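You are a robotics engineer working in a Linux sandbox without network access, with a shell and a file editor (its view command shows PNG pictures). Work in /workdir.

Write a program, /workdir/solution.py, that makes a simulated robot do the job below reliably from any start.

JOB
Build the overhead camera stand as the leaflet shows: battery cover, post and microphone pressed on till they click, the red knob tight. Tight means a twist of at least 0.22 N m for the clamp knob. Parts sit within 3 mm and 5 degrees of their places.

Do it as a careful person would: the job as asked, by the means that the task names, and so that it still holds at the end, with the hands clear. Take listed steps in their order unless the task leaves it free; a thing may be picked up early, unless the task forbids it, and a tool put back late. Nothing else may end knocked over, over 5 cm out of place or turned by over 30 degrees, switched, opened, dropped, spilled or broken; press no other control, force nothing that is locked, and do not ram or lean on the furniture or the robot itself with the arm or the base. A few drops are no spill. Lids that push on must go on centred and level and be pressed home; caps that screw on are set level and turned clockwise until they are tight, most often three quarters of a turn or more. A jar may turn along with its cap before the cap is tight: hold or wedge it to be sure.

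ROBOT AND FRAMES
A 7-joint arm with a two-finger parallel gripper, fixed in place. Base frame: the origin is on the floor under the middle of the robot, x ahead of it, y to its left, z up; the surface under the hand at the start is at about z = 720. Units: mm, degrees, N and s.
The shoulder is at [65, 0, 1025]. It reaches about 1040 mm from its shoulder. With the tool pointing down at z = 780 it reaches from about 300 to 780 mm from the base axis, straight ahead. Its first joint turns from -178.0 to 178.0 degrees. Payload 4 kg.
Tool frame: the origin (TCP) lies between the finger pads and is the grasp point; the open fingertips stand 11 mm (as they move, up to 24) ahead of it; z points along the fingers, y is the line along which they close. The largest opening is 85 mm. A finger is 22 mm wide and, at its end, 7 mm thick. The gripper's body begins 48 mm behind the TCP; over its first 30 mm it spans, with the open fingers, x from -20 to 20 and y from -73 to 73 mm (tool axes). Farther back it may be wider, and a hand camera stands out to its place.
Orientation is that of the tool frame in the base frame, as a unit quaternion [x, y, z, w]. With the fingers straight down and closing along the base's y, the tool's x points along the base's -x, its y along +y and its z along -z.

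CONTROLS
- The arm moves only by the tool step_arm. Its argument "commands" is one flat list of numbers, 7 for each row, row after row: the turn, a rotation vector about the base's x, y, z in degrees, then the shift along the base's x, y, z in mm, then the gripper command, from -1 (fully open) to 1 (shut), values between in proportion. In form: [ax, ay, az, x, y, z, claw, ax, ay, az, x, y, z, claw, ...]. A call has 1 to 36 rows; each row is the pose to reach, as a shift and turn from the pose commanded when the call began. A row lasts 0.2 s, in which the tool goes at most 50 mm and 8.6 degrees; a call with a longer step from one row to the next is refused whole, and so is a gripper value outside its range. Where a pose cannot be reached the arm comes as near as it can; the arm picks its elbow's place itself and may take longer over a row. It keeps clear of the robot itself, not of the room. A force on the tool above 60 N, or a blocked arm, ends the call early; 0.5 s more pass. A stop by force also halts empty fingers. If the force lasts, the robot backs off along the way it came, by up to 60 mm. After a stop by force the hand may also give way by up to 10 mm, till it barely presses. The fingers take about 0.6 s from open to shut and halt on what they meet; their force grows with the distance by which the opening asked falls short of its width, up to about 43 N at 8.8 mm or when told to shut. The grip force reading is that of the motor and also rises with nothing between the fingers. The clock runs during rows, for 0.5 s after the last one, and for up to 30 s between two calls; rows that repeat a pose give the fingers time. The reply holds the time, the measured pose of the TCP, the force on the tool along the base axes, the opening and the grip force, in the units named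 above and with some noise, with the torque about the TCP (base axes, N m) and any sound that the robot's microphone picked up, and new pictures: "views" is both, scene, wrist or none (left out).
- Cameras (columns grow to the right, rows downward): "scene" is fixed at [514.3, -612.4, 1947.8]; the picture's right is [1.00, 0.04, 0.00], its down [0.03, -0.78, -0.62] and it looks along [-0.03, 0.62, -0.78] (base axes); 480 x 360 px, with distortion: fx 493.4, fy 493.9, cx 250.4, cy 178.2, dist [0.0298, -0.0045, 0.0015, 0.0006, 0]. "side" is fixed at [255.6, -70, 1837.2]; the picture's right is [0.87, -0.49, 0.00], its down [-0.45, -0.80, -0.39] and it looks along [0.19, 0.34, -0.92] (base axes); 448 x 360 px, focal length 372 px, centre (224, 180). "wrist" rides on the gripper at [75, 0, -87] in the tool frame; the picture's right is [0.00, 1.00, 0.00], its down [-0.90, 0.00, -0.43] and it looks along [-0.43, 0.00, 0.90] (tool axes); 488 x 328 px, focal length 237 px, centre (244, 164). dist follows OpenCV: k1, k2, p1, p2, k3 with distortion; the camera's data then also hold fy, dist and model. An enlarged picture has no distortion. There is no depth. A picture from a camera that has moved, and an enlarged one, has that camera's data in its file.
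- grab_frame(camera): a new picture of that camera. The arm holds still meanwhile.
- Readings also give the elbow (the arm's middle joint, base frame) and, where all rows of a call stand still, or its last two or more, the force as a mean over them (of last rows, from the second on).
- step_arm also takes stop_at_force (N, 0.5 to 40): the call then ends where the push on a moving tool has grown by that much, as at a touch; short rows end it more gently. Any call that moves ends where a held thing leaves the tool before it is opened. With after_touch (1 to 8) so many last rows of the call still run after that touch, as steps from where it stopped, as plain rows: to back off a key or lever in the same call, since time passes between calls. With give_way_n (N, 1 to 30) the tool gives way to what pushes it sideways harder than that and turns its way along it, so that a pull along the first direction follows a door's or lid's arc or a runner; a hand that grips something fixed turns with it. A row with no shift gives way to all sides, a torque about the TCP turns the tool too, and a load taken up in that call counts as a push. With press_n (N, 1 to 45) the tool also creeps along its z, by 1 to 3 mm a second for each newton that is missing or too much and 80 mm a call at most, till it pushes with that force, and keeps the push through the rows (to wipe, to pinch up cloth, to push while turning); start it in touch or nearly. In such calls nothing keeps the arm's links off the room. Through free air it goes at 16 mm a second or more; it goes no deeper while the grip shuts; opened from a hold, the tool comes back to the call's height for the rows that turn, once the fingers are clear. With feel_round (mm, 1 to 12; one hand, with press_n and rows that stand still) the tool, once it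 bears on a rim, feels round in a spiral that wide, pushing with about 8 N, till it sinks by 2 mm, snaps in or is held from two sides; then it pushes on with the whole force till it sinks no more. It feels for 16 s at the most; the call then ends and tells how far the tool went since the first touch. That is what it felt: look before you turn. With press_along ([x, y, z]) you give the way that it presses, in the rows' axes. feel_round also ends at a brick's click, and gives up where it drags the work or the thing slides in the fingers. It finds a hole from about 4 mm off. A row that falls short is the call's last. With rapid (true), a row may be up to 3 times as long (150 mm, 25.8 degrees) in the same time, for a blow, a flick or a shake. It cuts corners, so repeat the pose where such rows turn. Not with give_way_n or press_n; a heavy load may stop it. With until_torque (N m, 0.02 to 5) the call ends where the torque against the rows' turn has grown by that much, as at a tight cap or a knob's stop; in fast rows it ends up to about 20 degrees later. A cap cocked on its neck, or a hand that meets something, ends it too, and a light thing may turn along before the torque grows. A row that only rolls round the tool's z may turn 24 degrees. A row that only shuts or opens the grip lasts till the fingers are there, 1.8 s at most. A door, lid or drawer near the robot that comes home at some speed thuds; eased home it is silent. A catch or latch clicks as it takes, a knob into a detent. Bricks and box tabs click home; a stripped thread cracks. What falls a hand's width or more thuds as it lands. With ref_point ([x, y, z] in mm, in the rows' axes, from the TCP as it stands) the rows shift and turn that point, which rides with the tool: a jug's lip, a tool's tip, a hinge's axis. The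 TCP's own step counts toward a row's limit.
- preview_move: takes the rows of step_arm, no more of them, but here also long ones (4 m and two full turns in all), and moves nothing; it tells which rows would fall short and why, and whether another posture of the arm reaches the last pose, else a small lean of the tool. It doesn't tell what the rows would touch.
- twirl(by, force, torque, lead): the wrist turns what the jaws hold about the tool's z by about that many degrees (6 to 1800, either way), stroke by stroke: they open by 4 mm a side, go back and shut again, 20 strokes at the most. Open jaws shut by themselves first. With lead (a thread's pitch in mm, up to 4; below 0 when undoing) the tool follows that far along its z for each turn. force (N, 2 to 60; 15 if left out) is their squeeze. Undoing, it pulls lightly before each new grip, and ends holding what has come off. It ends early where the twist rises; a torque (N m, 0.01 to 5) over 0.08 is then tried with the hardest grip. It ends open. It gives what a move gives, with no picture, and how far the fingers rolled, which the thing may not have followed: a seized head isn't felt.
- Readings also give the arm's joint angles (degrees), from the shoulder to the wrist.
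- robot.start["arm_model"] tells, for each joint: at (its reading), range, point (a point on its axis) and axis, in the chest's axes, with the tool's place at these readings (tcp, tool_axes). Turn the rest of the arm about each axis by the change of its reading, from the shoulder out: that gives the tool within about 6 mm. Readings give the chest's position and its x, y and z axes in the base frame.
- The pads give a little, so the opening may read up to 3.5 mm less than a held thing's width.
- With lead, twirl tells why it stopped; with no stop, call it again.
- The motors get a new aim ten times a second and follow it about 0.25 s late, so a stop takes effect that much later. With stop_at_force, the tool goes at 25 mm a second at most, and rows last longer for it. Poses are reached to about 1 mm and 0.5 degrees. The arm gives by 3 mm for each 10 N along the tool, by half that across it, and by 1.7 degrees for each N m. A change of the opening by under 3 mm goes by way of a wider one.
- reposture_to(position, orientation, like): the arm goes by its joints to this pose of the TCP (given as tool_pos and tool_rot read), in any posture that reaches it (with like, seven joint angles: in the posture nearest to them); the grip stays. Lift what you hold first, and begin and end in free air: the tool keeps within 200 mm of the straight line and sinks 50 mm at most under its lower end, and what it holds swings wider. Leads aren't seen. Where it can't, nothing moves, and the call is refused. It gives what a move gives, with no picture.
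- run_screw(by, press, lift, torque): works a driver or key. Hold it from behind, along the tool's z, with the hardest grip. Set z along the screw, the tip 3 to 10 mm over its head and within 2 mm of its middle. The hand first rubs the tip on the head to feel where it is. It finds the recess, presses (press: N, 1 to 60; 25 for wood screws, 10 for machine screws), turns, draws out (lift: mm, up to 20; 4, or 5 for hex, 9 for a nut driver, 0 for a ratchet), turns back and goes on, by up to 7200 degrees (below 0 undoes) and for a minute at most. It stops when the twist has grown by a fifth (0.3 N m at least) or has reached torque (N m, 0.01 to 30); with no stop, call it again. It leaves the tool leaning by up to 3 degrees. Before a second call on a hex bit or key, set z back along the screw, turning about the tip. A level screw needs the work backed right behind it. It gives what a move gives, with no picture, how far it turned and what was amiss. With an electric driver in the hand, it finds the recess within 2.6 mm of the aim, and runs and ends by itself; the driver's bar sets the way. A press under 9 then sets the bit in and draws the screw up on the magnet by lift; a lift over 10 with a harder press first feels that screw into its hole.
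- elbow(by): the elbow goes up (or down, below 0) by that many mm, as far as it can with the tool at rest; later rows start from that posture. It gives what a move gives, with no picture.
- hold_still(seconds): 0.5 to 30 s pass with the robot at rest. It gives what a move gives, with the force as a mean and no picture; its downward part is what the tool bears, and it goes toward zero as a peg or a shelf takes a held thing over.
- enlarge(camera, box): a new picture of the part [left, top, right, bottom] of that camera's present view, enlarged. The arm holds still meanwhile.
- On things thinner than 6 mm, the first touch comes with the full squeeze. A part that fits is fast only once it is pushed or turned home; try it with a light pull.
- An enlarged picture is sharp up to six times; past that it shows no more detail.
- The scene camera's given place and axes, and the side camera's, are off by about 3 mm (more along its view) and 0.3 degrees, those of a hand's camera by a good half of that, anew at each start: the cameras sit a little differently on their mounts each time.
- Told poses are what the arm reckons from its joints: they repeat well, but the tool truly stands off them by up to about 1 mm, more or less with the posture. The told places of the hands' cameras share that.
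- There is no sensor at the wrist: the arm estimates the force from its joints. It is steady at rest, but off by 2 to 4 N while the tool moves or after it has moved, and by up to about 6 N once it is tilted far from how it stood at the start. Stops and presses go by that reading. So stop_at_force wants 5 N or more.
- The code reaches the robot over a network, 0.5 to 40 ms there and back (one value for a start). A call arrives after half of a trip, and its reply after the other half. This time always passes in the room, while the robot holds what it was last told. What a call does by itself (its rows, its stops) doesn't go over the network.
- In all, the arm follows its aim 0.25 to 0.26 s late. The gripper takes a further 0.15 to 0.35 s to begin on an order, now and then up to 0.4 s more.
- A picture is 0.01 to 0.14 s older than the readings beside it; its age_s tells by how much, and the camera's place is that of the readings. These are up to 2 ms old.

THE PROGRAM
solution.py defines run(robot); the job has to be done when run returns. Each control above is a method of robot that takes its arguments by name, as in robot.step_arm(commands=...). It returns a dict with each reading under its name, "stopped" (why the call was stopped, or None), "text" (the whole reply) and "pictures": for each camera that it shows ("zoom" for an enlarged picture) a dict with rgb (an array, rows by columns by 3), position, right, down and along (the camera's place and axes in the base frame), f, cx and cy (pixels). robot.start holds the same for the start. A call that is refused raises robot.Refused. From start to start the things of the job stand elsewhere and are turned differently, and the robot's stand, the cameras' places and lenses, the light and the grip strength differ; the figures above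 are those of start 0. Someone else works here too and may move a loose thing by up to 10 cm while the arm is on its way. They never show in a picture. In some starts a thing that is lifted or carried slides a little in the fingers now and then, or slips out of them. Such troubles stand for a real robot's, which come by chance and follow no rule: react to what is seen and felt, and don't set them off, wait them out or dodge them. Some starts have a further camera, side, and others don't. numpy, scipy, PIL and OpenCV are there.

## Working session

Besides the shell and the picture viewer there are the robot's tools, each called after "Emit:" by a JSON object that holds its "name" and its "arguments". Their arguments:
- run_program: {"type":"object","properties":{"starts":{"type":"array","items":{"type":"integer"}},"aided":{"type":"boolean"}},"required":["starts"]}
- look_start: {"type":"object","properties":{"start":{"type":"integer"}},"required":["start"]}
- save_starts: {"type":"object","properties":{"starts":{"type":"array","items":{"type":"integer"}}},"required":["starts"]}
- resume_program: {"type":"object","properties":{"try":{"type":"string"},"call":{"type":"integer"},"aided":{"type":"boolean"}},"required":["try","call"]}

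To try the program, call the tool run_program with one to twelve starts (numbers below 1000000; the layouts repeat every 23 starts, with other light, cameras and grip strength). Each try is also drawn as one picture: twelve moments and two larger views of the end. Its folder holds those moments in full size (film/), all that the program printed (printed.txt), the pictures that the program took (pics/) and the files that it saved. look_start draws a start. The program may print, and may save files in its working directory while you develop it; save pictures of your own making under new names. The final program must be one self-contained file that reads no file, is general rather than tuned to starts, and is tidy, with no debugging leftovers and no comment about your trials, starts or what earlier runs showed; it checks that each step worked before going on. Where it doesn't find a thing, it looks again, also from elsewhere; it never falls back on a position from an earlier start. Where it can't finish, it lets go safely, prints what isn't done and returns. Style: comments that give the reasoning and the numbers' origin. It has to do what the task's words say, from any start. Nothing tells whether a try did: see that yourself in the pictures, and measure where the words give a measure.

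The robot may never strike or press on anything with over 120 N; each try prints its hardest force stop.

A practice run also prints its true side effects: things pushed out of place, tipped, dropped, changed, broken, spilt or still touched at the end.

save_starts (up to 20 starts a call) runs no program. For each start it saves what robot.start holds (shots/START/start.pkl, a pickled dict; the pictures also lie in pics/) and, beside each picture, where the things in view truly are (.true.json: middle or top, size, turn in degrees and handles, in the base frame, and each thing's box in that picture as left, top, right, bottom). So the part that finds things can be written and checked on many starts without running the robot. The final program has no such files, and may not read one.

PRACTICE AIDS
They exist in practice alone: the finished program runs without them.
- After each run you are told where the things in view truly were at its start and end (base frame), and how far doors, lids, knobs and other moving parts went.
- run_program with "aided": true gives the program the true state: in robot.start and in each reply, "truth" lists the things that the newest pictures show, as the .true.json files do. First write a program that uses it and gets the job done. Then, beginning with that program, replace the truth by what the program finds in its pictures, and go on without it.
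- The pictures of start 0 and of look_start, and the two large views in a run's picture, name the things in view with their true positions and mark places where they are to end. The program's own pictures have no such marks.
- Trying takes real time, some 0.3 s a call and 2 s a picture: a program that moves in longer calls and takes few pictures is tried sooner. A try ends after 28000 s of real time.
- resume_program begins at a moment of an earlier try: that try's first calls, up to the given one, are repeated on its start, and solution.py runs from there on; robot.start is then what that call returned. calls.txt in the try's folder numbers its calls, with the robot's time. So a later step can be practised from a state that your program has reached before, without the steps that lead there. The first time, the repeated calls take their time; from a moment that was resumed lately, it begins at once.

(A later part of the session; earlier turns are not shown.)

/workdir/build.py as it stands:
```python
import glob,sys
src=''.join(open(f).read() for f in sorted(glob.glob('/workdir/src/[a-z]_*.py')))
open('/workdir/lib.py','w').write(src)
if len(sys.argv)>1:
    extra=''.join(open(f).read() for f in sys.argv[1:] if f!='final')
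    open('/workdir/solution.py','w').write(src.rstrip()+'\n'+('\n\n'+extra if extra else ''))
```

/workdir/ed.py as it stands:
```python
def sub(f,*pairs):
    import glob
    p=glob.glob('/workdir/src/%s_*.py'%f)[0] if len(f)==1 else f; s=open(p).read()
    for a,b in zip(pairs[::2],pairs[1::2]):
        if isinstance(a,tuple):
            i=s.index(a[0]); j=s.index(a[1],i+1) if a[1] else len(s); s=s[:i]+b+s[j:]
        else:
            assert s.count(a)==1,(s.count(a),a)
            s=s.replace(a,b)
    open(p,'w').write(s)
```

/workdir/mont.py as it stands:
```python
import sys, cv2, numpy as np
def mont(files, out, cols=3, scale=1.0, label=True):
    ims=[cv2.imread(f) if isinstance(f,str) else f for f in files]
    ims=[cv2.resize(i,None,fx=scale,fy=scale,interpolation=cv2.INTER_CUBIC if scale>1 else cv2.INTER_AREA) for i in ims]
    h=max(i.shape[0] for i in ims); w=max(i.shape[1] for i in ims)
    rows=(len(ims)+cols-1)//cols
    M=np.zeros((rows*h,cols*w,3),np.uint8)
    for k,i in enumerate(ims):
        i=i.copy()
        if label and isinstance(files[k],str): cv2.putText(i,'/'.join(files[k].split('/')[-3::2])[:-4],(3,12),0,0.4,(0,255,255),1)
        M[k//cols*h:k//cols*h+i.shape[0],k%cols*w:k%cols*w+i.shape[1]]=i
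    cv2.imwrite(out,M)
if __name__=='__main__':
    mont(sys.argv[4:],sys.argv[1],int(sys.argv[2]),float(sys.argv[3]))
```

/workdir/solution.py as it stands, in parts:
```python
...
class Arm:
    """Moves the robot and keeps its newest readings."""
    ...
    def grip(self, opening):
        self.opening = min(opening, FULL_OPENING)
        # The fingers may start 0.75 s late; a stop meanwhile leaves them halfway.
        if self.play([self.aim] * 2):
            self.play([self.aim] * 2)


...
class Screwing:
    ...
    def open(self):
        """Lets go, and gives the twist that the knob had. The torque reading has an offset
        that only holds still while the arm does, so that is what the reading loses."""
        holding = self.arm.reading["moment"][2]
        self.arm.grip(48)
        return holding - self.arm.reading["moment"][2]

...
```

```bash
cd /workdir && sed -n 1,201p src/c_vision.py; sed -n 240,300p src/c_vision.py
```

```text
# ------------------------------------------------------------------ vision

# Hue, saturation and brightness (1: the grey table) of each paint. The ranges are
# wide because faces seen at a slant mirror the wood, and flat tops the lamps.
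COLOURS = {"wood": ((24, 42), (0.2, 0.55), (0.5, 9)), "green": ((65, 150), (0.2, 2), (0.15, 9)),
           "copper": ((22, 38), (0.55, 2), (0.3, 9)), "orange": ((12, 29), (0.52, 2), (0.2, 9)),
           "blue": ((205, 245), (0.25, 2), (0.1, 9)), "purple": ((255, 305), (0.18, 2), (0.15, 9)),
           "red": ((-15, 10), (0.3, 2), (0.2, 9)), "brass": ((30, 52), (0.48, 2), (0.3, 9)),
           "yellow": ((44, 60), (0.5, 2), (0.4, 9)), "dark": (None, (-1, 0.35), (-1, 0.65)),
           "white": (None, (-1, 0.22), (0.75, 9)), "black": (None, (-1, 2), (-1, 0.8))}
DIRECTIONS = 8


def within(value, span, soft):
    return np.clip(0.5 + np.minimum(value - span[0], span[1] - value) / soft, 0, 1)


class View:
    """A picture, the pose of the camera that took it, and what may hide things in it."""

    def __init__(self, picture, pose, screens=()):
        self.rgb = cv2.GaussianBlur(picture["rgb"].astype(np.float32), (0, 0), 0.7)
        self.f = picture["f"]
        # The camera's data count from a pixel's corner, OpenCV from its middle.
        self.centre = np.array([picture["cx"], picture["cy"]]) - 0.5
        self.limit = np.array(self.rgb.shape[1::-1]) - 1
        self.pose, self.screens = pose, list(screens)
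        # Until the table has been found: most of the room is grey.
        self.grey = np.median(self.rgb.reshape(-1, 3), 0)
        self.maps = {}  # in bytes, as a survey keeps some thirty for each view

    @property
    def eye(self):
        return self.pose[:3, 3]

    def pixels(self, points):
        seen = (points - self.eye) @ self.pose[:3, :3]
        return self.centre + self.f * seen[..., :2] / np.maximum(seen[..., 2:], 1.0)

    def grain(self, point):
        """Millimetres to a pixel at that point."""
        return max((point - self.eye) @ self.pose[:3, 2], 1.0) / self.f

    def sees(self, points, others=()):
        at = self.pixels(points)
        inside = ((at > 2) & (at < self.limit - 2)).all(1)
        if inside.any():
            inside[inside] = ~Bulk(self.screens + list(others)).hides(points[inside], self.eye).any(0)
        return inside

    def shows(self, model, pose, others=()):
        """The share of the model that is in the picture and not hidden (but by what it stands on)."""
        return self.sees(carry(pose, model.skin.dots[::7]) + 3 * UP, others).mean()

    def edges(self, model, pose, spacing, others=()):
        """The model's edges that this picture can show, in the base frame."""
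        points, across, owner = model.edges(carry(inverse(pose), self.eye), spacing)
        points, across = carry(pose, points), across @ pose[:3, :3].T
        shown = self.sees(points, others)
        return points[shown], across[shown], owner[shown]

    def sample(self, image, points):
        at = self.pixels(points).astype(np.float32)
        return cv2.remap(image, at[..., 0], at[..., 1], cv2.INTER_LINEAR, borderMode=cv2.BORDER_REPLICATE)

    def painted(self, name, points):
        """How well the picture fits a paint at these points, 0 to 1."""
        return self.sample(self.colour(name), points) / 255

    def slopes(self):
        """For each of eight directions: how clear an edge runs across it, 0 to 255."""
        if "slopes" not in self.maps:
            level = np.log(cv2.GaussianBlur(self.rgb, (0, 0), 0.7) + 30)
            gx, gy = cv2.Sobel(level, -1, 1, 0, scale=1 / 8), cv2.Sobel(level, -1, 0, 1, scale=1 / 8)
            xx, xy, yy = (gx * gx).sum(2), (gx * gy).sum(2), (gy * gy).sum(2)
            # Most pixels show no edge, so the median is this camera's grain.
            power = (xx + yy) / (8 * np.median(xx + yy) + 1e-4)
            clear = 255 * power ** 2 / (power ** 2 + 1)
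            a = np.arange(DIRECTIONS, dtype=np.float32) * np.pi / DIRECTIONS
            shares = [(c * c * xx + 2 * c * s * xy + s * s * yy) / (xx + yy + 1e-9)
                      for c, s in zip(np.cos(a), np.sin(a))]
            self.maps["slopes"] = [np.uint8(clear * share ** 3 + 0.5) for share in shares]
        return self.maps["slopes"]

    def near_edges(self, pixels):
        """The slopes, each spread over that many pixels to either side."""
        size = 2 * int(round(pixels)) + 1
        if size not in self.maps:
            self.maps[size] = np.array([cv2.blur(cv2.dilate(s, np.ones((size, size))), (size, size))
                                        for s in self.slopes()])
        return self.maps[size]

    def colour(self, name):
        """How well each pixel fits a paint, 0 to 255. "busy" is where edges cross, as
        on print or bare metal and never on the plain table or along its rim."""
        if name == "busy" and name not in self.maps:
            spread = [cv2.blur(s, (21, 21)) for s in self.slopes()]
            crossing = np.max([np.minimum(spread[k], spread[k - DIRECTIONS // 2]) for k in range(DIRECTIONS)], 0)
            self.maps[name] = np.uint8(np.minimum(crossing / 0.12, 255))
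        if name not in self.maps:
            hue, saturation, value = cv2.split(cv2.cvtColor(self.rgb / self.grey, cv2.COLOR_RGB2HSV))
            hues, saturations, values = COLOURS[name]
            fits = within(saturation, saturations, 0.1) * within(value, values, 0.15)
            if hues:
                fits *= within(wrapped(hue - np.mean(hues)) + np.mean(hues), hues, 5)
            self.maps[name] = np.uint8(255 * fits + 0.5)
        return self.maps[name]

    def paint(self, model, pose, points, across, owner, inset):
        """For the given edge points: (colour, points just inside, points just outside)."""
        bulk = Bulk([(model, pose)])
        inner, outer = points - inset * across, points + 1.5 * inset * across
        covered = bulk.hides(inner, self.eye) & (np.arange(len(model.solids))[:, None] != owner)
        bare = ~covered.any(0)
        free = ~bulk.hides(outer + 2 * model.radius * unit(outer - self.eye), self.eye).any(0)
        colours = np.array([s.colour or "" for s in model.solids] + [""] * len(model.rims))[owner]
        return [(c, inner[bare & (colours == c)], outer[free & (colours == c)]) for c in sorted(set(colours) - {""})]


def camera_pose(picture):
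    pose = shift(*picture["position"])
    pose[:3, :3] = Rotation.from_matrix(np.array([picture[k] for k in ("right", "down", "along")]).T).as_matrix()
    return pose


def edge_candidates(view, points, across, reach):
    """The three clearest edges across each point: offsets (mm) and clearness (0 to 1)."""
    grain = view.grain(points.mean(0))
    step = max(0.6 * grain, reach / 30)
    count = int(reach / step) + 4
    offsets = np.arange(-count, count + 1) * step
    along = np.cross(across, unit(points - view.eye))[:, None] * max(grain, 0.3)
    line = points[:, None] + offsets[:, None] * across[:, None]
    colour = sum(view.sample(view.rgb, line + k * along) for k in (-2, -1, 0, 1, 2)) / 5
    # The logarithm makes an edge as clear in shade as in light; 30 keeps grain in the dark down.
    colour = np.log(colour + 30)
    slope = np.linalg.norm(colour[:, 2:] - colour[:, :-2], axis=2)
    before, here, after = slope[:, :-2], slope[:, 1:-1], slope[:, 2:]
    peaks = np.where((here > before) & (here >= after), here, 0)
    place = offsets[2:-2] + step * 0.5 * (after - before) / np.maximum(2 * here - before - after, 1e-6)
    best = np.argsort(-peaks, 1)[:, :3]
    peaks = np.take_along_axis(peaks, best, 1)
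    clearness = peaks ** 2 / (peaks ** 2 + 0.06 ** 2) * np.sqrt(peaks / (peaks[:, :1] + 1e-6))
    return np.where(peaks > 0, np.take_along_axis(place, best, 1), 0), clearness


def fit(model, pose, views, spread, reach, others=(), frame=None, mount_spread=np.zeros(6)):
    """The pose that lays the model on the edges in the views.

    spread: how far it may be off, as three turns and three shifts in the given frame
    (else about the model's middle, in base axes). reach: how far to look for edges at first.
    mount_spread: the same for the camera on its mount; the views are then corrected too.
    """
    frame = shift(*carry(pose, model.middle)) if frame is None else frame
    pivot = frame[:3, 3]
    basis = np.kron(np.eye(2), frame[:3, :3]) * np.asarray(spread, float)
    # The unknowns count in spreads: the model, the mount, and a shift of each picture.
    # That is the arm's own error of about 0.3 mm, which mustn't be taken for a tilt.
    state = np.zeros(12 + 3 * len(views))
    current, told = pose, [view.pose for view in views]
    random = np.random.default_rng(0)
    for window in (reach, max(reach / 2.5, 1.5), 1.2):
        rows, offsets, clearness, noise = [], [], [], []
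        for k, view in enumerate(views):
            points, across, _ = view.edges(model, current, model.spacing, others)
            if len(points) < 8:
                continue
            grain = view.grain(points.mean(0))
            found = edge_candidates(view, points, across, max(window, 2.5 * grain))
            row = np.zeros((len(points), len(state)))
            row[:, :6] = np.hstack([np.radians(np.cross(points - pivot, across)), across]) @ basis
            row[:, 6:12] = (np.hstack([np.radians(np.cross(points - view.eye, across)), across])
                            @ np.kron(np.eye(2), view.pose[:3, :3]) * -mount_spread)
            row[:, 12 + 3 * k:15 + 3 * k] = 0.3 * across * (len(views) > 1)
            rows.append(row), offsets.append(found[0]), clearness.append(found[1])
            noise.append(np.full(len(points), np.hypot(0.2, 0.35 * grain)))
        if not rows:
            break
        rows, offsets, clearness, noise = map(np.concatenate, (rows, offsets, clearness, noise))
        offsets = offsets + (rows @ state)[:, None]
        if window > 2:
            # Trying many poses first keeps a near but wrong edge from catching the fit.
            sizes = np.minimum(1, 0.3 * window / np.sqrt((rows[:, :6] ** 2).mean(0) + 1e-9))
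            steps = random.normal(size=(400, 6)) * sizes * np.linspace(0, 1, 400)[:, None] ** 0.5
            tries = state + np.pad(steps, ((0, 0), (0, len(state) - 6)))
            miss = (offsets - (tries @ rows.T)[..., None]) / (window / 4)
            state = tries[(clearness / (1 + miss ** 2)).max(2).sum(1).argmax()]
        for width in np.geomspace(window / 3, window / 6, 6):
            miss = offsets - (rows @ state)[:, None]
            trust = clearness * np.exp(-0.5 * miss ** 2 / (width ** 2 + noise[:, None] ** 2))
            pick = np.arange(len(trust)), trust.argmax(1)
            # Neighbouring points share their errors: six count as one measurement.
            weighted = rows.T * (trust[pick] / (6 * noise ** 2))
            state = np.linalg.solve(weighted @ rows + np.eye(len(state)), weighted @ offsets[pick])
        change, error = basis @ state[:6], mount_spread * state[6:12]
        current = nudged(pose, pivot, change[:3], change[3:])
        for view, before in zip(views, told):
            view.pose = before @ shift(*error[3:]) @ turn(*error[:3])
    return current




def scan(model, pose, offsets, views, tolerance):
    """Tries the pose shifted by each offset. Gives the best score and its pose."""
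    total, weight = np.zeros(len(offsets)), 0.0
    spacing = max(model.radius / 12, 3.5)
    for view in views:
        points, across, owner = model.edges(carry(inverse(pose), view.eye), spacing)
        points, across = carry(pose, points), across @ pose[:3, :3].T
        shown = view.sees(points)
        if shown.mean() < 0.3:
            continue
        points, across, owner = points[shown], across[shown], owner[shown]
        moves = (offsets @ view.pose[:3, :3]).T.astype(np.float32)

        def cells(some):
            x, y, z = ((some - view.eye) @ view.pose[:3, :3]).T.astype(np.float32)[:, :, None] + moves[:, None]
            scale = np.float32(view.f) / z
            column, row = (np.clip(v * scale + np.float32(c + 0.5), 0, end).astype(np.int32)
                           for v, c, end in zip((x, y), view.centre, view.limit))
            return row * np.int32(view.limit[0] + 1) + column

        normal = view.pixels(points + across) - view.pixels(points)
        direction = np.round(heading(normal.T) * DIRECTIONS / 180).astype(np.int32) % DIRECTIONS
        edges = view.near_edges(max(1.0, tolerance / view.grain(pose[:3, 3])))
        score = edges.take(cells(points) + direction[:, None] * np.int32(edges[0].size)).mean(0)
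        paints = [p for p in view.paint(model, pose, points, across, owner, 2 * tolerance) if len(p[1]) > 3]
        for colour, inner, outer in paints:
            score += view.colour(colour).take(cells(inner)).mean(0) / len(paints)
            if len(outer) and colour != "white":
                score -= 0.5 * view.colour(colour).take(cells(outer)).mean(0) / len(paints)
        total += shown.mean() * score / 255
        weight += shown.mean()
    best = total.argmax()
    return total[best] / (weight + 0.1), shift(*offsets[best]) @ pose


def grid(xs, ys, step):
    x, y = np.meshgrid(np.arange(xs[0], xs[1] + 1e-6, step), np.arange(ys[0], ys[1] + 1e-6, step))
    return np.stack([x, y, 0 * x], -1)
```

```bash
cd /workdir && cat > tmp/e.py <<'E'
from ed import sub
sub('h','''        except (Setback, robot.Refused) as setback:
            print("Gave up:", setback)
''','''        except Exception as trouble:  # of whatever kind: the hand still has to let go safely
            print("Gave up:", trouble)
''')
E
python3 -c "exec(open('tmp/e.py').read())" && python3 build.py final && python3 -m py_compile solution.py && awk 'length>120' solution.py; (python3 -m pyflakes solution.py || true) 2>&1 | head; grep -n -i "open(\|pickle\|truth\|TAP\|trial\|start [0-9]" solution.py; wc solution.py; cp -r src bak/src_042; OMP_NUM_THREADS=1 timeout 500 python3 t13.py 300 600 2>&1 | tail -5
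```

```text
python3.13: No module named pyflakes
1106:        # The fingers may start 0.75 s late; a stop meanwhile leaves them halfway.
1721:    def open(self):
1738:        self.open()
1752:            torques.append(self.open())
  2271  15457 120709 solution.py
340 (12, 2) cover [-265.  234.   24.] r 764 tilt 90 ['post', 'shove', 'shove', 90, 0] 1
[((True, 0), 141), ((True, 1), 98), ((True, 2), 59), ((True, 3), 1), ((True, 5), 1)]
```

Emit:
{"name": "run_program", "arguments": {"starts": [230,234,238,242,246,250]}}

```text
start 230: the program ran to its end; ended at 892 s after 557 calls; force stops 0; side effects: none; picture: runs/042_start230/film.png
truly, at the start (base frame, mm): green battery middle [263.0, 501.0, 757.0], turned -74.0 degrees; green battery middle [262.0, 309.0, 757.0], turned 146.0 degrees; spacer sleeve middle [117.0, 318.0, 766.0], turned -135.0 degrees; camera boom middle [262.0, 216.0, 751.0], turned 132.0 degrees; wide washer middle [523.0, 56.0, 741.0], turned -45.0 degrees; brass counterweight middle [747.0, -64.0, 731.0], turned -22.0 degrees; spot lamp middle [843.0, 57.0, 739.0], turned 82.0 degrees; small camera middle [701.0, 154.0, 754.0], turned 120.0 degrees; foam windscreen middle [716.0, 65.0, 752.0], turned 0.0 degrees; battery cover middle [221.0, 629.0, 754.0], turned 0.0 degrees; stand post middle [155.0, 482.0, 813.0], turned 6.0 degrees; clamp knob middle [613.0, -44.0, 745.0], turned 71.0 degrees; pencil microphone middle [240.0, 537.0, 769.0], turned -45.0 degrees; camera parts board middle [438.0, 240.0, 740.0], turned -45.0 degrees; camera stand base middle [477.0, 279.0, 752.0], turned -45.0 degrees
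truly, at the end (base frame, mm): green battery middle [473.0, 212.0, 769.0], turned -141.0 degrees; green battery middle [494.0, 191.0, 769.0], turned 48.0 degrees; spacer sleeve middle [480.0, 325.0, 826.0], turned -136.0 degrees; camera boom middle [503.0, 303.0, 891.0], turned -46.0 degrees; wide washer middle [480.0, 326.0, 895.0], turned -53.0 degrees; brass counterweight middle [433.0, 375.0, 893.0], turned 27.0 degrees; spot lamp middle [520.0, 286.0, 886.0], turned -175.0 degrees; small camera middle [562.0, 242.0, 888.0], turned 135.0 degrees; foam windscreen middle [373.0, 311.0, 813.0], turned 47.0 degrees; battery cover middle [484.0, 202.0, 772.0], turned -45.0 degrees; stand post middle [480.0, 325.0, 826.0], turned -45.0 degrees; clamp knob middle [480.0, 325.0, 910.0], turned -150.0 degrees; pencil microphone middle [374.0, 311.0, 782.0], turned -21.0 degrees; camera stand base middle [477.0, 279.0, 752.0], turned -45.0 degrees; camera parts board middle [438.0, 240.0, 740.0], turned -45.0 degrees
second battery: it has been moved
The stand is built.

start 234: the program ran to its end; ended at 1024 s after 641 calls; force stops 0; side effects: none; picture: runs/042_start234/film.png
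truly, at the start (base frame, mm): green battery middle [136.0, 491.0, 745.0], turned -40.0 degrees; green battery middle [421.0, 432.0, 757.0], turned 124.0 degrees; spacer sleeve middle [355.0, 349.0, 778.0], turned -149.0 degrees; camera boom middle [431.0, 128.0, 751.0], turned 129.0 degrees; wide washer middle [558.0, 21.0, 741.0], turned -45.0 degrees; brass counterweight middle [624.0, -105.0, 743.0], turned 68.0 degrees; spot lamp middle [627.0, 33.0, 748.0], turned 56.0 degrees; small camera middle [738.0, -10.0, 754.0], turned -36.0 degrees; foam windscreen middle [766.0, 122.0, 752.0], turned 22.0 degrees; battery cover middle [322.0, 448.0, 760.0], turned 154.0 degrees; stand post middle [275.0, 240.0, 813.0], turned -58.0 degrees; clamp knob middle [786.0, -78.0, 733.0], turned -82.0 degrees; pencil microphone middle [275.0, 501.0, 769.0], turned -45.0 degrees; camera stand base middle [512.0, 243.0, 752.0], turned -45.0 degrees; camera parts board middle [473.0, 204.0, 740.0], turned -45.0 degrees
truly, at the end (base frame, mm): green battery middle [529.0, 155.0, 769.0], turned -171.0 degrees; green battery middle [508.0, 177.0, 769.0], turned 94.0 degrees; spacer sleeve middle [515.0, 290.0, 826.0], turned -136.0 degrees; camera boom middle [538.0, 267.0, 891.0], turned -45.0 degrees; wide washer middle [515.0, 291.0, 895.0], turned -24.0 degrees; brass counterweight middle [468.0, 339.0, 893.0], turned 120.0 degrees; spot lamp middle [555.0, 250.0, 886.0], turned 41.0 degrees; small camera middle [597.0, 207.0, 888.0], turned -46.0 degrees; foam windscreen middle [409.0, 275.0, 813.0], turned 51.0 degrees; battery cover middle [519.0, 166.0, 772.0], turned 135.0 degrees; stand post middle [515.0, 290.0, 826.0], turned -45.0 degrees; clamp knob middle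 [515.0, 290.0, 910.0], turned 28.0 degrees; pencil microphone middle [409.0, 276.0, 782.0], turned -18.0 degrees; camera stand base middle [512.0, 244.0, 752.0], turned -45.0 degrees; camera parts board middle [473.0, 205.0, 740.0], turned -45.0 degrees
boom: it has been moved
camera: it has slipped out of the fingers
camera: it has slipped out of the fingers
camera: it has slipped out of the fingers
The stand is built.

start 238: the program ran to its end; ended at 1008 s after 621 calls; force stops 0; side effects: none; picture: runs/042_start238/film.png
truly, at the start (base frame, mm): green battery middle [266.0, 465.0, 757.0], turned 105.0 degrees; green battery middle [229.0, 345.0, 757.0], turned -51.0 degrees; spacer sleeve middle [370.0, 289.0, 778.0], turned -151.0 degrees; camera boom middle [435.0, 147.0, 751.0], turned -17.0 degrees; wide washer middle [593.0, 56.0, 741.0], turned -45.0 degrees; brass counterweight middle [765.0, 122.0, 743.0], turned 44.0 degrees; spot lamp middle [619.0, -102.0, 736.0], turned -3.0 degrees; small camera middle [890.0, 47.0, 742.0], turned 116.0 degrees; foam windscreen middle [750.0, -126.0, 736.0], turned -134.0 degrees; battery cover middle [407.0, 546.0, 760.0], turned 13.0 degrees; stand post middle [468.0, 464.0, 813.0], turned -141.0 degrees; clamp knob middle [538.0, -20.0, 733.0], turned 101.0 degrees; pencil microphone middle [310.0, 537.0, 769.0], turned -45.0 degrees
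truly, at the end (base frame, mm): green battery middle [545.0, 213.0, 769.0], turned 63.0 degrees; green battery middle [566.0, 191.0, 769.0], turned -153.0 degrees; spacer sleeve middle [552.0, 326.0, 826.0], turned -136.0 degrees; camera boom middle [575.0, 303.0, 891.0], turned -45.0 degrees; wide washer middle [551.0, 326.0, 895.0], turned -53.0 degrees; brass counterweight middle [504.0, 374.0, 893.0], turned 87.0 degrees; spot lamp middle [592.0, 286.0, 886.0], turned -14.0 degrees; small camera middle [636.0, 243.0, 888.0], turned 135.0 degrees; foam windscreen middle [445.0, 311.0, 813.0], turned -32.0 degrees; battery cover middle [555.0, 202.0, 772.0], turned -45.0 degrees; stand post middle [552.0, 325.0, 826.0], turned -135.0 degrees; clamp knob middle [552.0, 325.0, 910.0], turned -137.0 degrees; pencil microphone middle [445.0, 311.0, 782.0], turned -20.0 degrees; camera parts board middle [509.0, 240.0, 740.0], turned -45.0 degrees; camera stand base middle [548.0, 279.0, 752.0], turned -45.0 degrees
truly, parts that move: door lever turns from 0 (shut) to 40 (open) degrees: -0 at the start, -0 to -0 on the way, -0 at the end
The stand is built.

start 242: the program ran to its end; ended at 966 s after 598 calls; force stops 0; side effects: none; picture: runs/042_start242/film.png
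truly, at the start (base frame, mm): green battery middle [234.0, 565.0, 745.0], turned -125.0 degrees; green battery middle [230.0, 478.0, 757.0], turned 144.0 degrees; spacer sleeve middle [180.0, 496.0, 766.0], turned -131.0 degrees; camera boom middle [357.0, 197.0, 751.0], turned 142.0 degrees; wide washer middle [593.0, 56.0, 741.0], turned -45.0 degrees; brass counterweight middle [711.0, 31.0, 743.0], turned 35.0 degrees; spot lamp middle [800.0, -89.0, 736.0], turned -95.0 degrees; small camera middle [728.0, -139.0, 742.0], turned -20.0 degrees; foam windscreen middle [530.0, 43.0, 752.0], turned 153.0 degrees; battery cover middle [405.0, 545.0, 760.0], turned 49.0 degrees; stand post middle [550.0, 561.0, 733.0], turned -138.0 degrees; clamp knob middle [795.0, 149.0, 745.0], turned 165.0 degrees; pencil microphone middle [310.0, 537.0, 769.0], turned -45.0 degrees; camera stand base middle [547.0, 279.0, 752.0], turned -45.0 degrees; camera parts board middle [508.0, 240.0, 740.0], turned -45.0 degrees
truly, at the end (base frame, mm): green battery middle [544.0, 212.0, 769.0], turned -165.0 degrees; green battery middle [566.0, 191.0, 769.0], turned 103.0 degrees; spacer sleeve middle [551.0, 325.0, 826.0], turned -136.0 degrees; camera boom middle [574.0, 302.0, 891.0], turned -46.0 degrees; wide washer middle [551.0, 326.0, 895.0], turned -43.0 degrees; brass counterweight middle [503.0, 375.0, 893.0], turned 73.0 degrees; spot lamp middle [591.0, 285.0, 886.0], turned -138.0 degrees; small camera middle [633.0, 241.0, 888.0], turned -46.0 degrees; foam windscreen middle [445.0, 310.0, 813.0], turned -166.0 degrees; battery cover middle [555.0, 201.0, 772.0], turned -45.0 degrees; stand post middle [551.0, 325.0, 826.0], turned -45.0 degrees; clamp knob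 middle [551.0, 325.0, 910.0], turned -111.0 degrees; pencil microphone middle [445.0, 311.0, 782.0], turned -19.0 degrees; camera parts board middle [509.0, 240.0, 740.0], turned -45.0 degrees; camera stand base middle [548.0, 279.0, 752.0], turned -45.0 degrees
truly, parts that move: door lever turns from 0 (shut) to 40 (open) degrees: -0 at the start, -0 to -0 on the way, -0 at the end
The stand is built.

start 246: the program ran to its end; ended at 1000 s after 647 calls; force stops 0; side effects: none; picture: runs/042_start246/film.png
truly, at the start (base frame, mm): green battery middle [287.0, 573.0, 757.0], turned -58.0 degrees; green battery middle [141.0, 548.0, 757.0], turned 20.0 degrees; spacer sleeve middle [226.0, 588.0, 778.0], turned -66.0 degrees; camera boom middle [376.0, 315.0, 751.0], turned -45.0 degrees; wide washer middle [523.0, 197.0, 741.0], turned -45.0 degrees; brass counterweight middle [627.0, 177.0, 743.0], turned -36.0 degrees; spot lamp middle [689.0, 33.0, 736.0], turned 8.0 degrees; small camera middle [782.0, 215.0, 754.0], turned 153.0 degrees; foam windscreen middle [590.0, 64.0, 752.0], turned 110.0 degrees; battery cover middle [121.0, 691.0, 748.0], turned 129.0 degrees; stand post middle [320.0, 611.0, 813.0], turned 42.0 degrees; clamp knob middle [648.0, 88.0, 745.0], turned -40.0 degrees; pencil microphone middle [240.0, 678.0, 769.0], turned -45.0 degrees; camera parts board middle [438.0, 381.0, 740.0], turned -45.0 degrees; camera stand base middle [477.0, 420.0, 752.0], turned -45.0 degrees
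truly, at the end (base frame, mm): green battery middle [474.0, 354.0, 769.0], turned -41.0 degrees; green battery middle [495.0, 332.0, 769.0], turned -102.0 degrees; spacer sleeve middle [481.0, 466.0, 826.0], turned -136.0 degrees; camera boom middle [504.0, 444.0, 891.0], turned -45.0 degrees; wide washer middle [481.0, 467.0, 895.0], turned -83.0 degrees; brass counterweight middle [433.0, 516.0, 893.0], turned 23.0 degrees; spot lamp middle [521.0, 427.0, 886.0], turned -7.0 degrees; small camera middle [564.0, 383.0, 888.0], turned 135.0 degrees; foam windscreen middle [374.0, 452.0, 813.0], turned 167.0 degrees; battery cover middle [484.0, 343.0, 772.0], turned -45.0 degrees; stand post middle [481.0, 466.0, 826.0], turned 45.0 degrees; clamp knob middle [481.0, 466.0, 910.0], turned 81.0 degrees; pencil microphone middle [375.0, 452.0, 782.0], turned -36.0 degrees; camera parts board middle [438.0, 381.0, 740.0], turned -45.0 degrees; camera stand base middle [477.0, 420.0, 752.0], turned -45.0 degrees
truly, parts that move: door lever turns from 0 (shut) to 40 (open) degrees: -0 at the start, -0 to -0 on the way, -0 at the end
cover: it has been moved
cover: the fingers didn't close on it
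cover: the fingers didn't close on it
The stand is built.

start 250: the program ran to its end; ended at 913 s after 571 calls; force stops 0; side effects: none; picture: runs/042_start250/film.png
truly, at the start (base frame, mm): green battery middle [219.0, 479.0, 757.0], turned 120.0 degrees; green battery middle [43.0, 668.0, 745.0], turned 166.0 degrees; spacer sleeve middle [83.0, 504.0, 778.0], turned -180.0 degrees; camera boom middle [305.0, 285.0, 751.0], turned -59.0 degrees; wide washer middle [452.0, 197.0, 741.0], turned -45.0 degrees; brass counterweight middle [436.0, 88.0, 739.0], turned 23.0 degrees; spot lamp middle [740.0, 147.0, 736.0], turned -159.0 degrees; small camera middle [597.0, 281.0, 754.0], turned 91.0 degrees; foam windscreen middle [510.0, 134.0, 752.0], turned 110.0 degrees; battery cover middle [358.0, 636.0, 756.0], turned 56.0 degrees; stand post middle [287.0, 659.0, 813.0], turned -155.0 degrees; clamp knob middle [614.0, 55.0, 733.0], turned 79.0 degrees; pencil microphone middle [169.0, 678.0, 769.0], turned -45.0 degrees; camera parts board middle [367.0, 381.0, 740.0], turned -45.0 degrees; camera stand base middle [406.0, 420.0, 752.0], turned -45.0 degrees
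truly, at the end (base frame, mm): green battery middle [403.0, 355.0, 769.0], turned 92.0 degrees; green battery middle [424.0, 333.0, 769.0], turned 36.0 degrees; spacer sleeve middle [409.0, 468.0, 826.0], turned 134.0 degrees; camera boom middle [433.0, 444.0, 891.0], turned -46.0 degrees; wide washer middle [410.0, 468.0, 895.0], turned -83.0 degrees; brass counterweight middle [363.0, 517.0, 893.0], turned 100.0 degrees; spot lamp middle [450.0, 427.0, 886.0], turned -65.0 degrees; small camera middle [492.0, 384.0, 888.0], turned -45.0 degrees; foam windscreen middle [304.0, 452.0, 813.0], turned 165.0 degrees; battery cover middle [413.0, 343.0, 772.0], turned -45.0 degrees; stand post middle [410.0, 467.0, 826.0], turned -135.0 degrees; clamp knob middle [410.0, 467.0, 910.0], turned -144.0 degrees; pencil microphone middle [303.0, 453.0, 782.0], turned -35.0 degrees; camera parts board middle [367.0, 382.0, 740.0], turned -45.0 degrees; camera stand base middle [406.0, 421.0, 752.0], turned -45.0 degrees
The stand is built.
```

```bash
cd /workdir; ls runs/042_start246 runs/042_start246/film; ls runs/042_start246/pics | wc -l; ls runs/042_start246/pics | head -70 | tr '\n' ' '; head -5 runs/042_start246/calls.txt
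```

```text
runs/042_start246:
calls.txt
film
film.png
pics
printed.txt
solution.py

runs/042_start246/film:
00_0s.png
01_39s.png
02_89s.png
03_130s.png
04_171s.png
05_247s.png
06_307s.png
07_426s.png
08_539s.png
09_743s.png
10_870s.png
11_1000s.png
380
000_scene.json 000_scene.png 000_side.json 000_side.png 000_wrist.json 000_wrist.png 001_wrist.json 001_wrist.png 006_zoom.json 006_zoom.png 007_zoom.json 007_zoom.png 011_zoom.json 011_zoom.png 013_zoom.json 013_zoom.png 016_zoom.json 016_zoom.png 018_zoom.json 018_zoom.png 021_zoom.json 021_zoom.png 023_zoom.json 023_zoom.png 025_zoom.json 025_zoom.png 027_zoom.json 027_zoom.png 030_zoom.json 030_zoom.png 032_zoom.json 032_zoom.png 034_zoom.json 034_zoom.png 036_zoom.json 036_zoom.png 039_zoom.json 039_zoom.png 041_zoom.json 041_zoom.png 043_zoom.json 043_zoom.png 045_zoom.json 045_zoom.png 048_zoom.json 048_zoom.png 050_zoom.json 050_zoom.png 052_zoom.json 052_zoom.png 054_zoom.json 054_zoom.png 057_zoom.json 057_zoom.png 059_zoom.json 059_zoom.png 062_zoom.json 062_zoom.png 064_zoom.json 064_zoom.png 067_zoom.json 067_zoom.png 069_zoom.json 069_zoom.png 072_zoom.json 072_zoom.png 073_zoom.json 073_zoom.png 080_zoom.json 080_zoom.png 1 0.0 s grab_frame
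2 2.1 s step_arm
3 5.2 s step_arm
4 6.0 s step_arm
5 6.0 s enlarge
```

View /workdir/runs/042_start246/film.png

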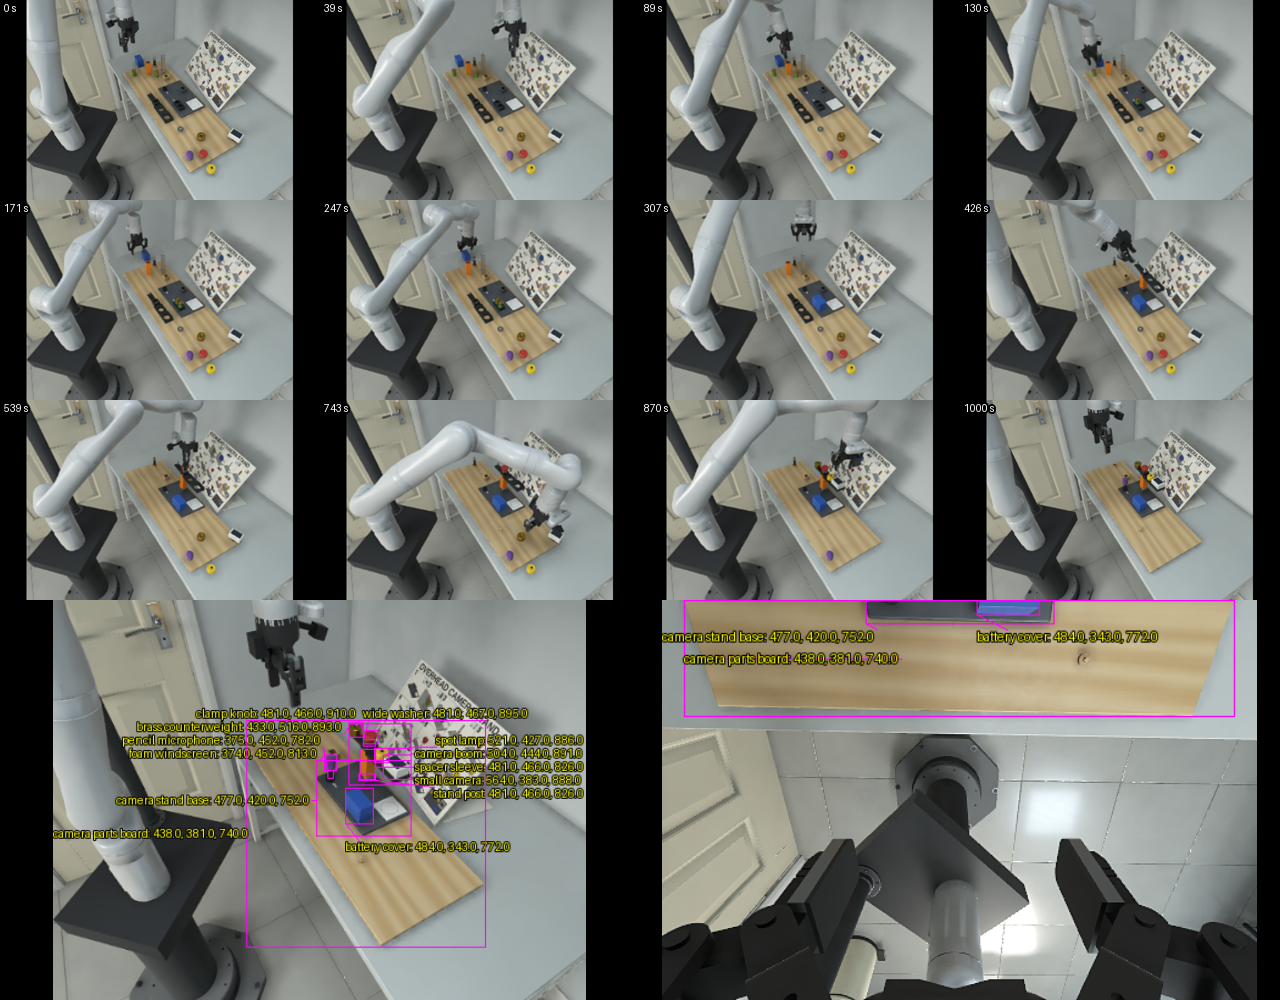

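```bash
cd /workdir && awk '$2>150 && $2<262 && /enlarge/{printf "%s(%s) ",$1,$2}' runs/042_start246/calls.txt; cat > pv.py <<'E'
import sys,cv2
from mont import mont
r=sys.argv[1]; a,b=float(sys.argv[2]),float(sys.argv[3]); ims=[]
for l in open(f'runs/{r}/calls.txt'):
    n,t,_,k=l.split()[:4]
    if k=='enlarge' and a<float(t)<b:
        im=cv2.imread(f'runs/{r}/pics/{int(n)+1:03d}_zoom.png')
        if im is None: print('no',n); continue
        im=cv2.resize(im[...,::-1],None,fx=.5,fy=.5,interpolation=cv2.INTER_AREA); cv2.putText(im,f'{n} {t}',(3,12),0,.45,(255,0,0),1); ims.append(im[...,::-1].copy())
mont(ims[:36],'tmp/v.png',6)
E
python3 pv.py 042_start246 150 262
```

```text
105(154.1) 107(157.5) 109(162.7) 111(168.8) 113(171.4) 114(171.4) 116(174.6) 118(177.1) 120(181.5) 122(183.6) 124(186.6) 126(189.1) 128(193.3) 129(193.3) 136(206.4) 138(208.8) 140(213.7) 142(216.1) 144(222.8) 145(222.8) 152(234.7) 154(237.2) 157(242.7) 159(245.1) 161(247.5) 162(247.5) 167(255.3) 169(257.1) no 105
no 107
no 109
no 114
no 116
no 118
no 120
no 126
no 128
no 136
no 138
no 145
no 152
no 154
no 157
no 159
no 161
no 169[ WARN:0@0.009] global loadsave.cpp:275 findDecoder imread_('runs/042_start246/pics/106_zoom.png'): can't open/read file: check file path/integrity
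[ WARN:0@0.009] global loadsave.cpp:275 findDecoder imread_('runs/042_start246/pics/108_zoom.png'): can't open/read file: check file path/integrity
[ WARN:0@0.009] global loadsave.cpp:275 findDecoder imread_('runs/042_start246/pics/110_zoom.png'): can't open/read file: check file path/integrity
[ WARN:0@0.021] global loadsave.cpp:275 findDecoder imread_('runs/042_start246/pics/115_zoom.png'): can't open/read file: check file path/integrity
[ WARN:0@0.022] global loadsave.cpp:275 findDecoder imread_('runs/042_start246/pics/117_zoom.png'): can't open/read file: check file path/integrity
[ WARN:0@0.022] global loadsave.cpp:275 findDecoder imread_('runs/042_start246/pics/119_zoom.png'): can't open/read file: check file path/integrity
[ WARN:0@0.022] global loadsave.cpp:275 findDecoder imread_('runs/042_start246/pics/121_zoom.png'): can't open/read file: check file path/integrity
[ WARN:0@0.033] global loadsave.cpp:275 findDecoder imread_('runs/042_start246/pics/127_zoom.png'): can't open/read file: check file path/integrity
[ WARN:0@0.033] global loadsave.cpp:275 findDecoder imread_('runs/042_start246/pics/129_zoom.png'): can't open/read file: check file path/integrity
[ WARN:0@0.038] global loadsave.cpp:275 findDecoder imread_('runs/042_start246/pics/137_zoom.png'): can't open/read file: check file path/integrity
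[ WARN:0@0.038] global loadsave.cpp:275 findDecoder imread_('runs/042_start246/pics/139_zoom.png'): can't open/read file: check file path/integrity
[ WARN:0@0.055] global loadsave.cpp:275 findDecoder imread_('runs/042_start246/pics/146_zoom.png'): can't open/read file: check file path/integrity
[ WARN:0@0.055] global loadsave.cpp:275 findDecoder imread_('runs/042_start246/pics/153_zoom.png'): can't open/read file: check file path/integrity
[ WARN:0@0.055] global loadsave.cpp:275 findDecoder imread_('runs/042_start246/pics/155_zoom.png'): can't open/read file: check file path/integrity
[ WARN:0@0.055] global loadsave.cpp:275 findDecoder imread_('runs/042_start246/pics/158_zoom.png'): can't open/read file: check file path/integrity
[ WARN:0@0.055] global loadsave.cpp:275 findDecoder imread_('runs/042_start246/pics/160_zoom.png'): can't open/read file: check file path/integrity
[ WARN:0@0.055] global loadsave.cpp:275 findDecoder imread_('runs/042_start246/pics/162_zoom.png'): can't open/read file: check file path/integrity
[ WARN:0@0.067] global loadsave.cpp:275 findDecoder imread_('runs/042_start246/pics/170_zoom.png'): can't open/read file: check file path/integrity
```

View /workdir/tmp/v.png

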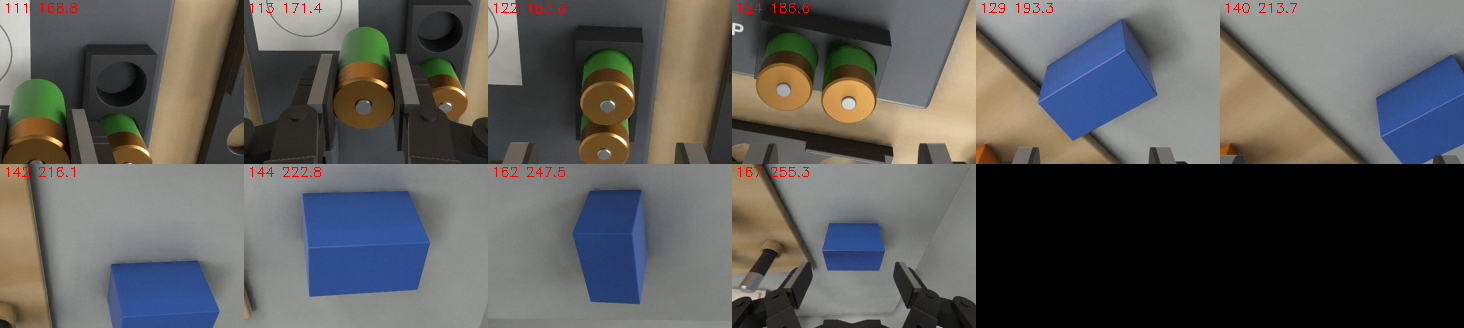

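```bash
cd /workdir && cat > pv.py <<'E'
import sys,cv2,glob
from mont import mont
r=sys.argv[1]; a,b=float(sys.argv[2]),float(sys.argv[3]); ims=[]
fs=sorted(glob.glob(f'runs/{r}/pics/*_zoom.png'),key=lambda f:int(f.split('/')[-1].split('_')[0]))
cs=[l.split() for l in open(f'runs/{r}/calls.txt') if 'enlarge' in l]
assert len(fs)==len(cs),(len(fs),len(cs))
for f,(n,t,*_) in zip(fs,cs):
    if a<float(t)<b:
        im=cv2.resize(cv2.imread(f),None,fx=.5,fy=.5,interpolation=cv2.INTER_AREA); cv2.putText(im,f'{n} {t} #{f.split("/")[-1][:-9]}',(3,12),0,.45,(0,0,255),1); ims.append(im)
mont(ims[:36],'tmp/v.png',6)
E
python3 pv.py 042_start246 160 262
```

```text
(no output)
```

View /workdir/tmp/v.png

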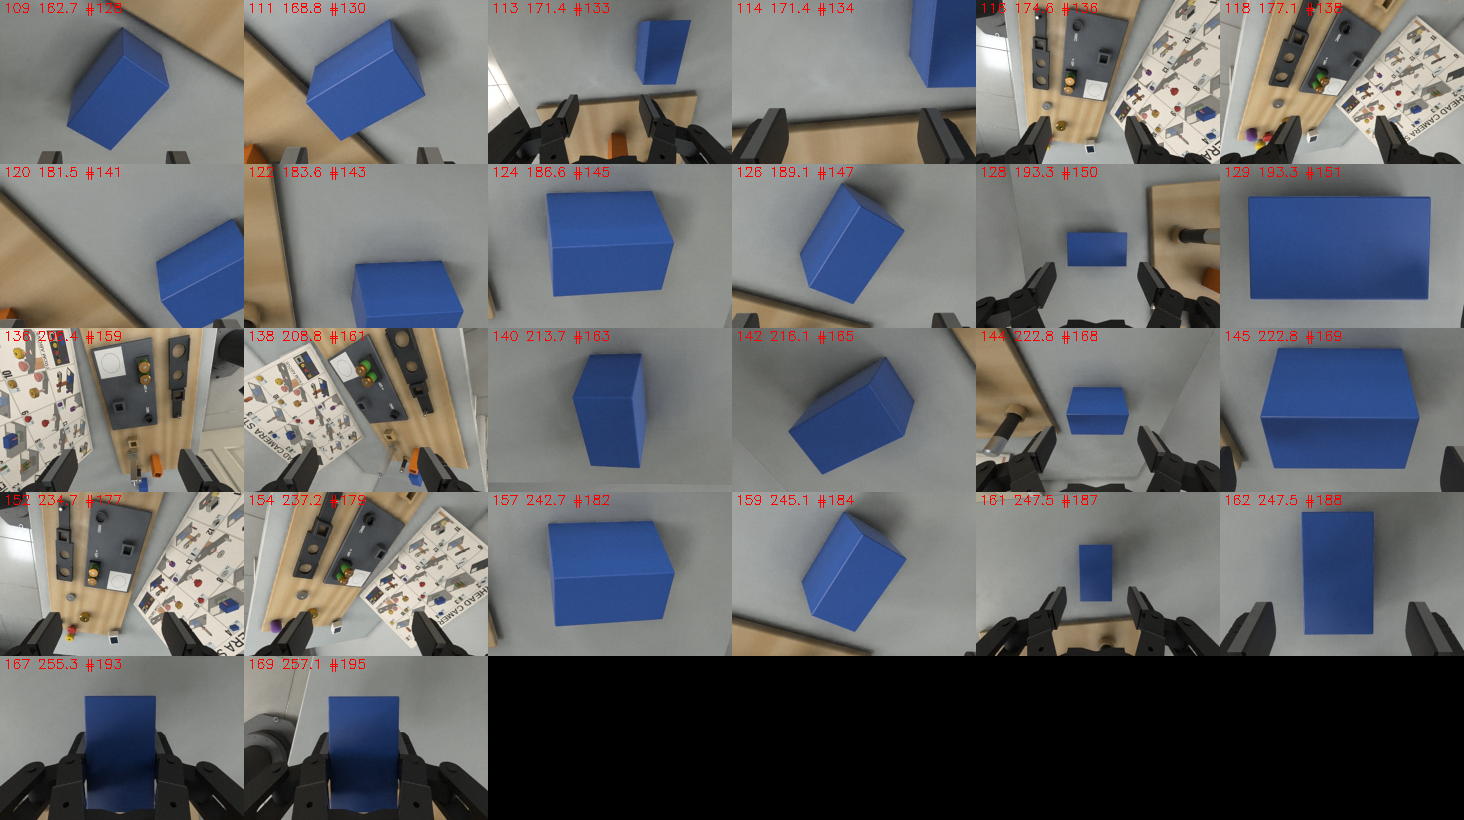

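```bash
cd /workdir && grep -hE " w (6[5-9]|7[0-9])\.[0-9] [1-4][0-9]\." runs/0[234]*/log.txt | sed 's/.* w //' | cut -d' ' -f1,2 | awk '{print int($1)}' | sort | uniq -c; grep -lE " w (6[5-9]|7[0-9])\.[0-9] [1-4][0-9]\." runs/0[234]*/log.txt; sed -n 127,136p runs/042_start246/calls.txt; cp solution.py bak/final_042.py; cat > dev/x4.py <<'E'
def run(robot):
    arm=Arm(robot); r=arm.reading; print(r['tool_pos'],r['width'],r['finger_force'],r['wrist_force'])
    for o in (0,0,85,0):
        arm.grip(o); r=arm.reading; print(o,r['tool_pos'],r['width'],r['finger_force'],r['wrist_force'],r['stopped'])
        robot.grab_frame(camera='wrist')
E
python3 build.py dev/x4.py
```

```text
     65 73
runs/022_start2/log.txt
runs/023_start25/log.txt
runs/031_start53/log.txt
runs/031_start57/log.txt
runs/038_start48/log.txt
127 193.3 s step_arm
128 193.3 s enlarge
129 193.3 s enlarge
130 195.3 s step_arm
131 197.6 s step_arm
132 199.4 s step_arm
133 200.5 s step_arm
134 201.8 s step_arm
135 206.4 s step_arm
136 206.4 s enlarge
```

Emit:
{"name": "resume_program", "arguments": {"try": "042_start246", "call": 131, "aided": true}}

```text
start 246: the program ran to its end; ended at 203 s after 8 calls; force stops 0; side effects: stand cover is still touched; picture: runs/043_start246/film.png
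truly, at the start (base frame, mm): green battery middle [287.0, 573.0, 757.0], turned -58.0 degrees; green battery middle [141.0, 548.0, 757.0], turned 20.0 degrees; spacer sleeve middle [226.0, 588.0, 778.0], turned -66.0 degrees; camera boom middle [376.0, 315.0, 751.0], turned -45.0 degrees; wide washer middle [523.0, 197.0, 741.0], turned -45.0 degrees; brass counterweight middle [627.0, 177.0, 743.0], turned -36.0 degrees; spot lamp middle [689.0, 33.0, 736.0], turned 8.0 degrees; small camera middle [782.0, 215.0, 754.0], turned 153.0 degrees; foam windscreen middle [590.0, 64.0, 752.0], turned 110.0 degrees; battery cover middle [121.0, 691.0, 748.0], turned 129.0 degrees; stand post middle [320.0, 611.0, 813.0], turned 42.0 degrees; clamp knob middle [648.0, 88.0, 745.0], turned -40.0 degrees; pencil microphone middle [240.0, 678.0, 769.0], turned -45.0 degrees; camera parts board middle [438.0, 381.0, 740.0], turned -45.0 degrees; camera stand base middle [477.0, 420.0, 752.0], turned -45.0 degrees
truly, at the end (base frame, mm): green battery middle [473.0, 354.0, 769.0], turned -40.0 degrees; green battery middle [494.0, 332.0, 769.0], turned -102.0 degrees; spacer sleeve middle [226.0, 588.0, 778.0], turned -66.0 degrees; camera boom middle [376.0, 315.0, 751.0], turned -45.0 degrees; wide washer middle [523.0, 197.0, 741.0], turned -45.0 degrees; brass counterweight middle [627.0, 177.0, 743.0], turned -36.0 degrees; spot lamp middle [689.0, 33.0, 736.0], turned 8.0 degrees; small camera middle [782.0, 215.0, 754.0], turned 153.0 degrees; foam windscreen middle [590.0, 64.0, 752.0], turned 110.0 degrees; battery cover middle [145.0, 764.0, 748.0], turned 130.0 degrees; stand post middle [320.0, 611.0, 813.0], turned 42.0 degrees; clamp knob middle [648.0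, 88.0, 745.0], turned -40.0 degrees; pencil microphone middle [240.0, 678.0, 769.0], turned -45.0 degrees
truly, parts that move: door lever turns from 0 (shut) to 40 (open) degrees: -0 at the start, -0 to -0 on the way, -0 at the end
[147.0, 766.2, 744.0] 85.2 0.0 [-1.7, 0.8, 0.1]
0 [147.2, 766.0, 745.4] 80.4 26.5 [0.5, -0.9, 1.3] None
0 [147.1, 766.0, 745.5] 80.4 26.2 [0.3, -0.9, 1.5] None
85 [146.8, 766.0, 744.4] 85.2 0.0 [-0.4, -0.9, -1.0] None
0 [146.7, 765.5, 745.9] 80.0 26.4 [-0.4, -1.6, 0.9] None
```

```bash
cd /workdir && cat > tmp/e.py <<'E'
from ed import sub
sub('b','''    # From the fingertip back: the pad's end, the pad, its two knuckles, the two links.
''','''    knuckle = min(half + 2, 0.6 * half + 10.5)  # wide open, it slopes inward right behind the pad
    # From the fingertip back: the pad's end, the pad, its two knuckles, the two links.
''','''(19.5, half + 2, half + 16, tip - 40, tip - 52)''','''(19.5, knuckle, half + 16, tip - 40, tip - 52)''')
E
python3 -c "exec(open('tmp/e.py').read())"; python3 build.py; python3 pv.py 042_start234 735 890
```

```text
(no output)
```

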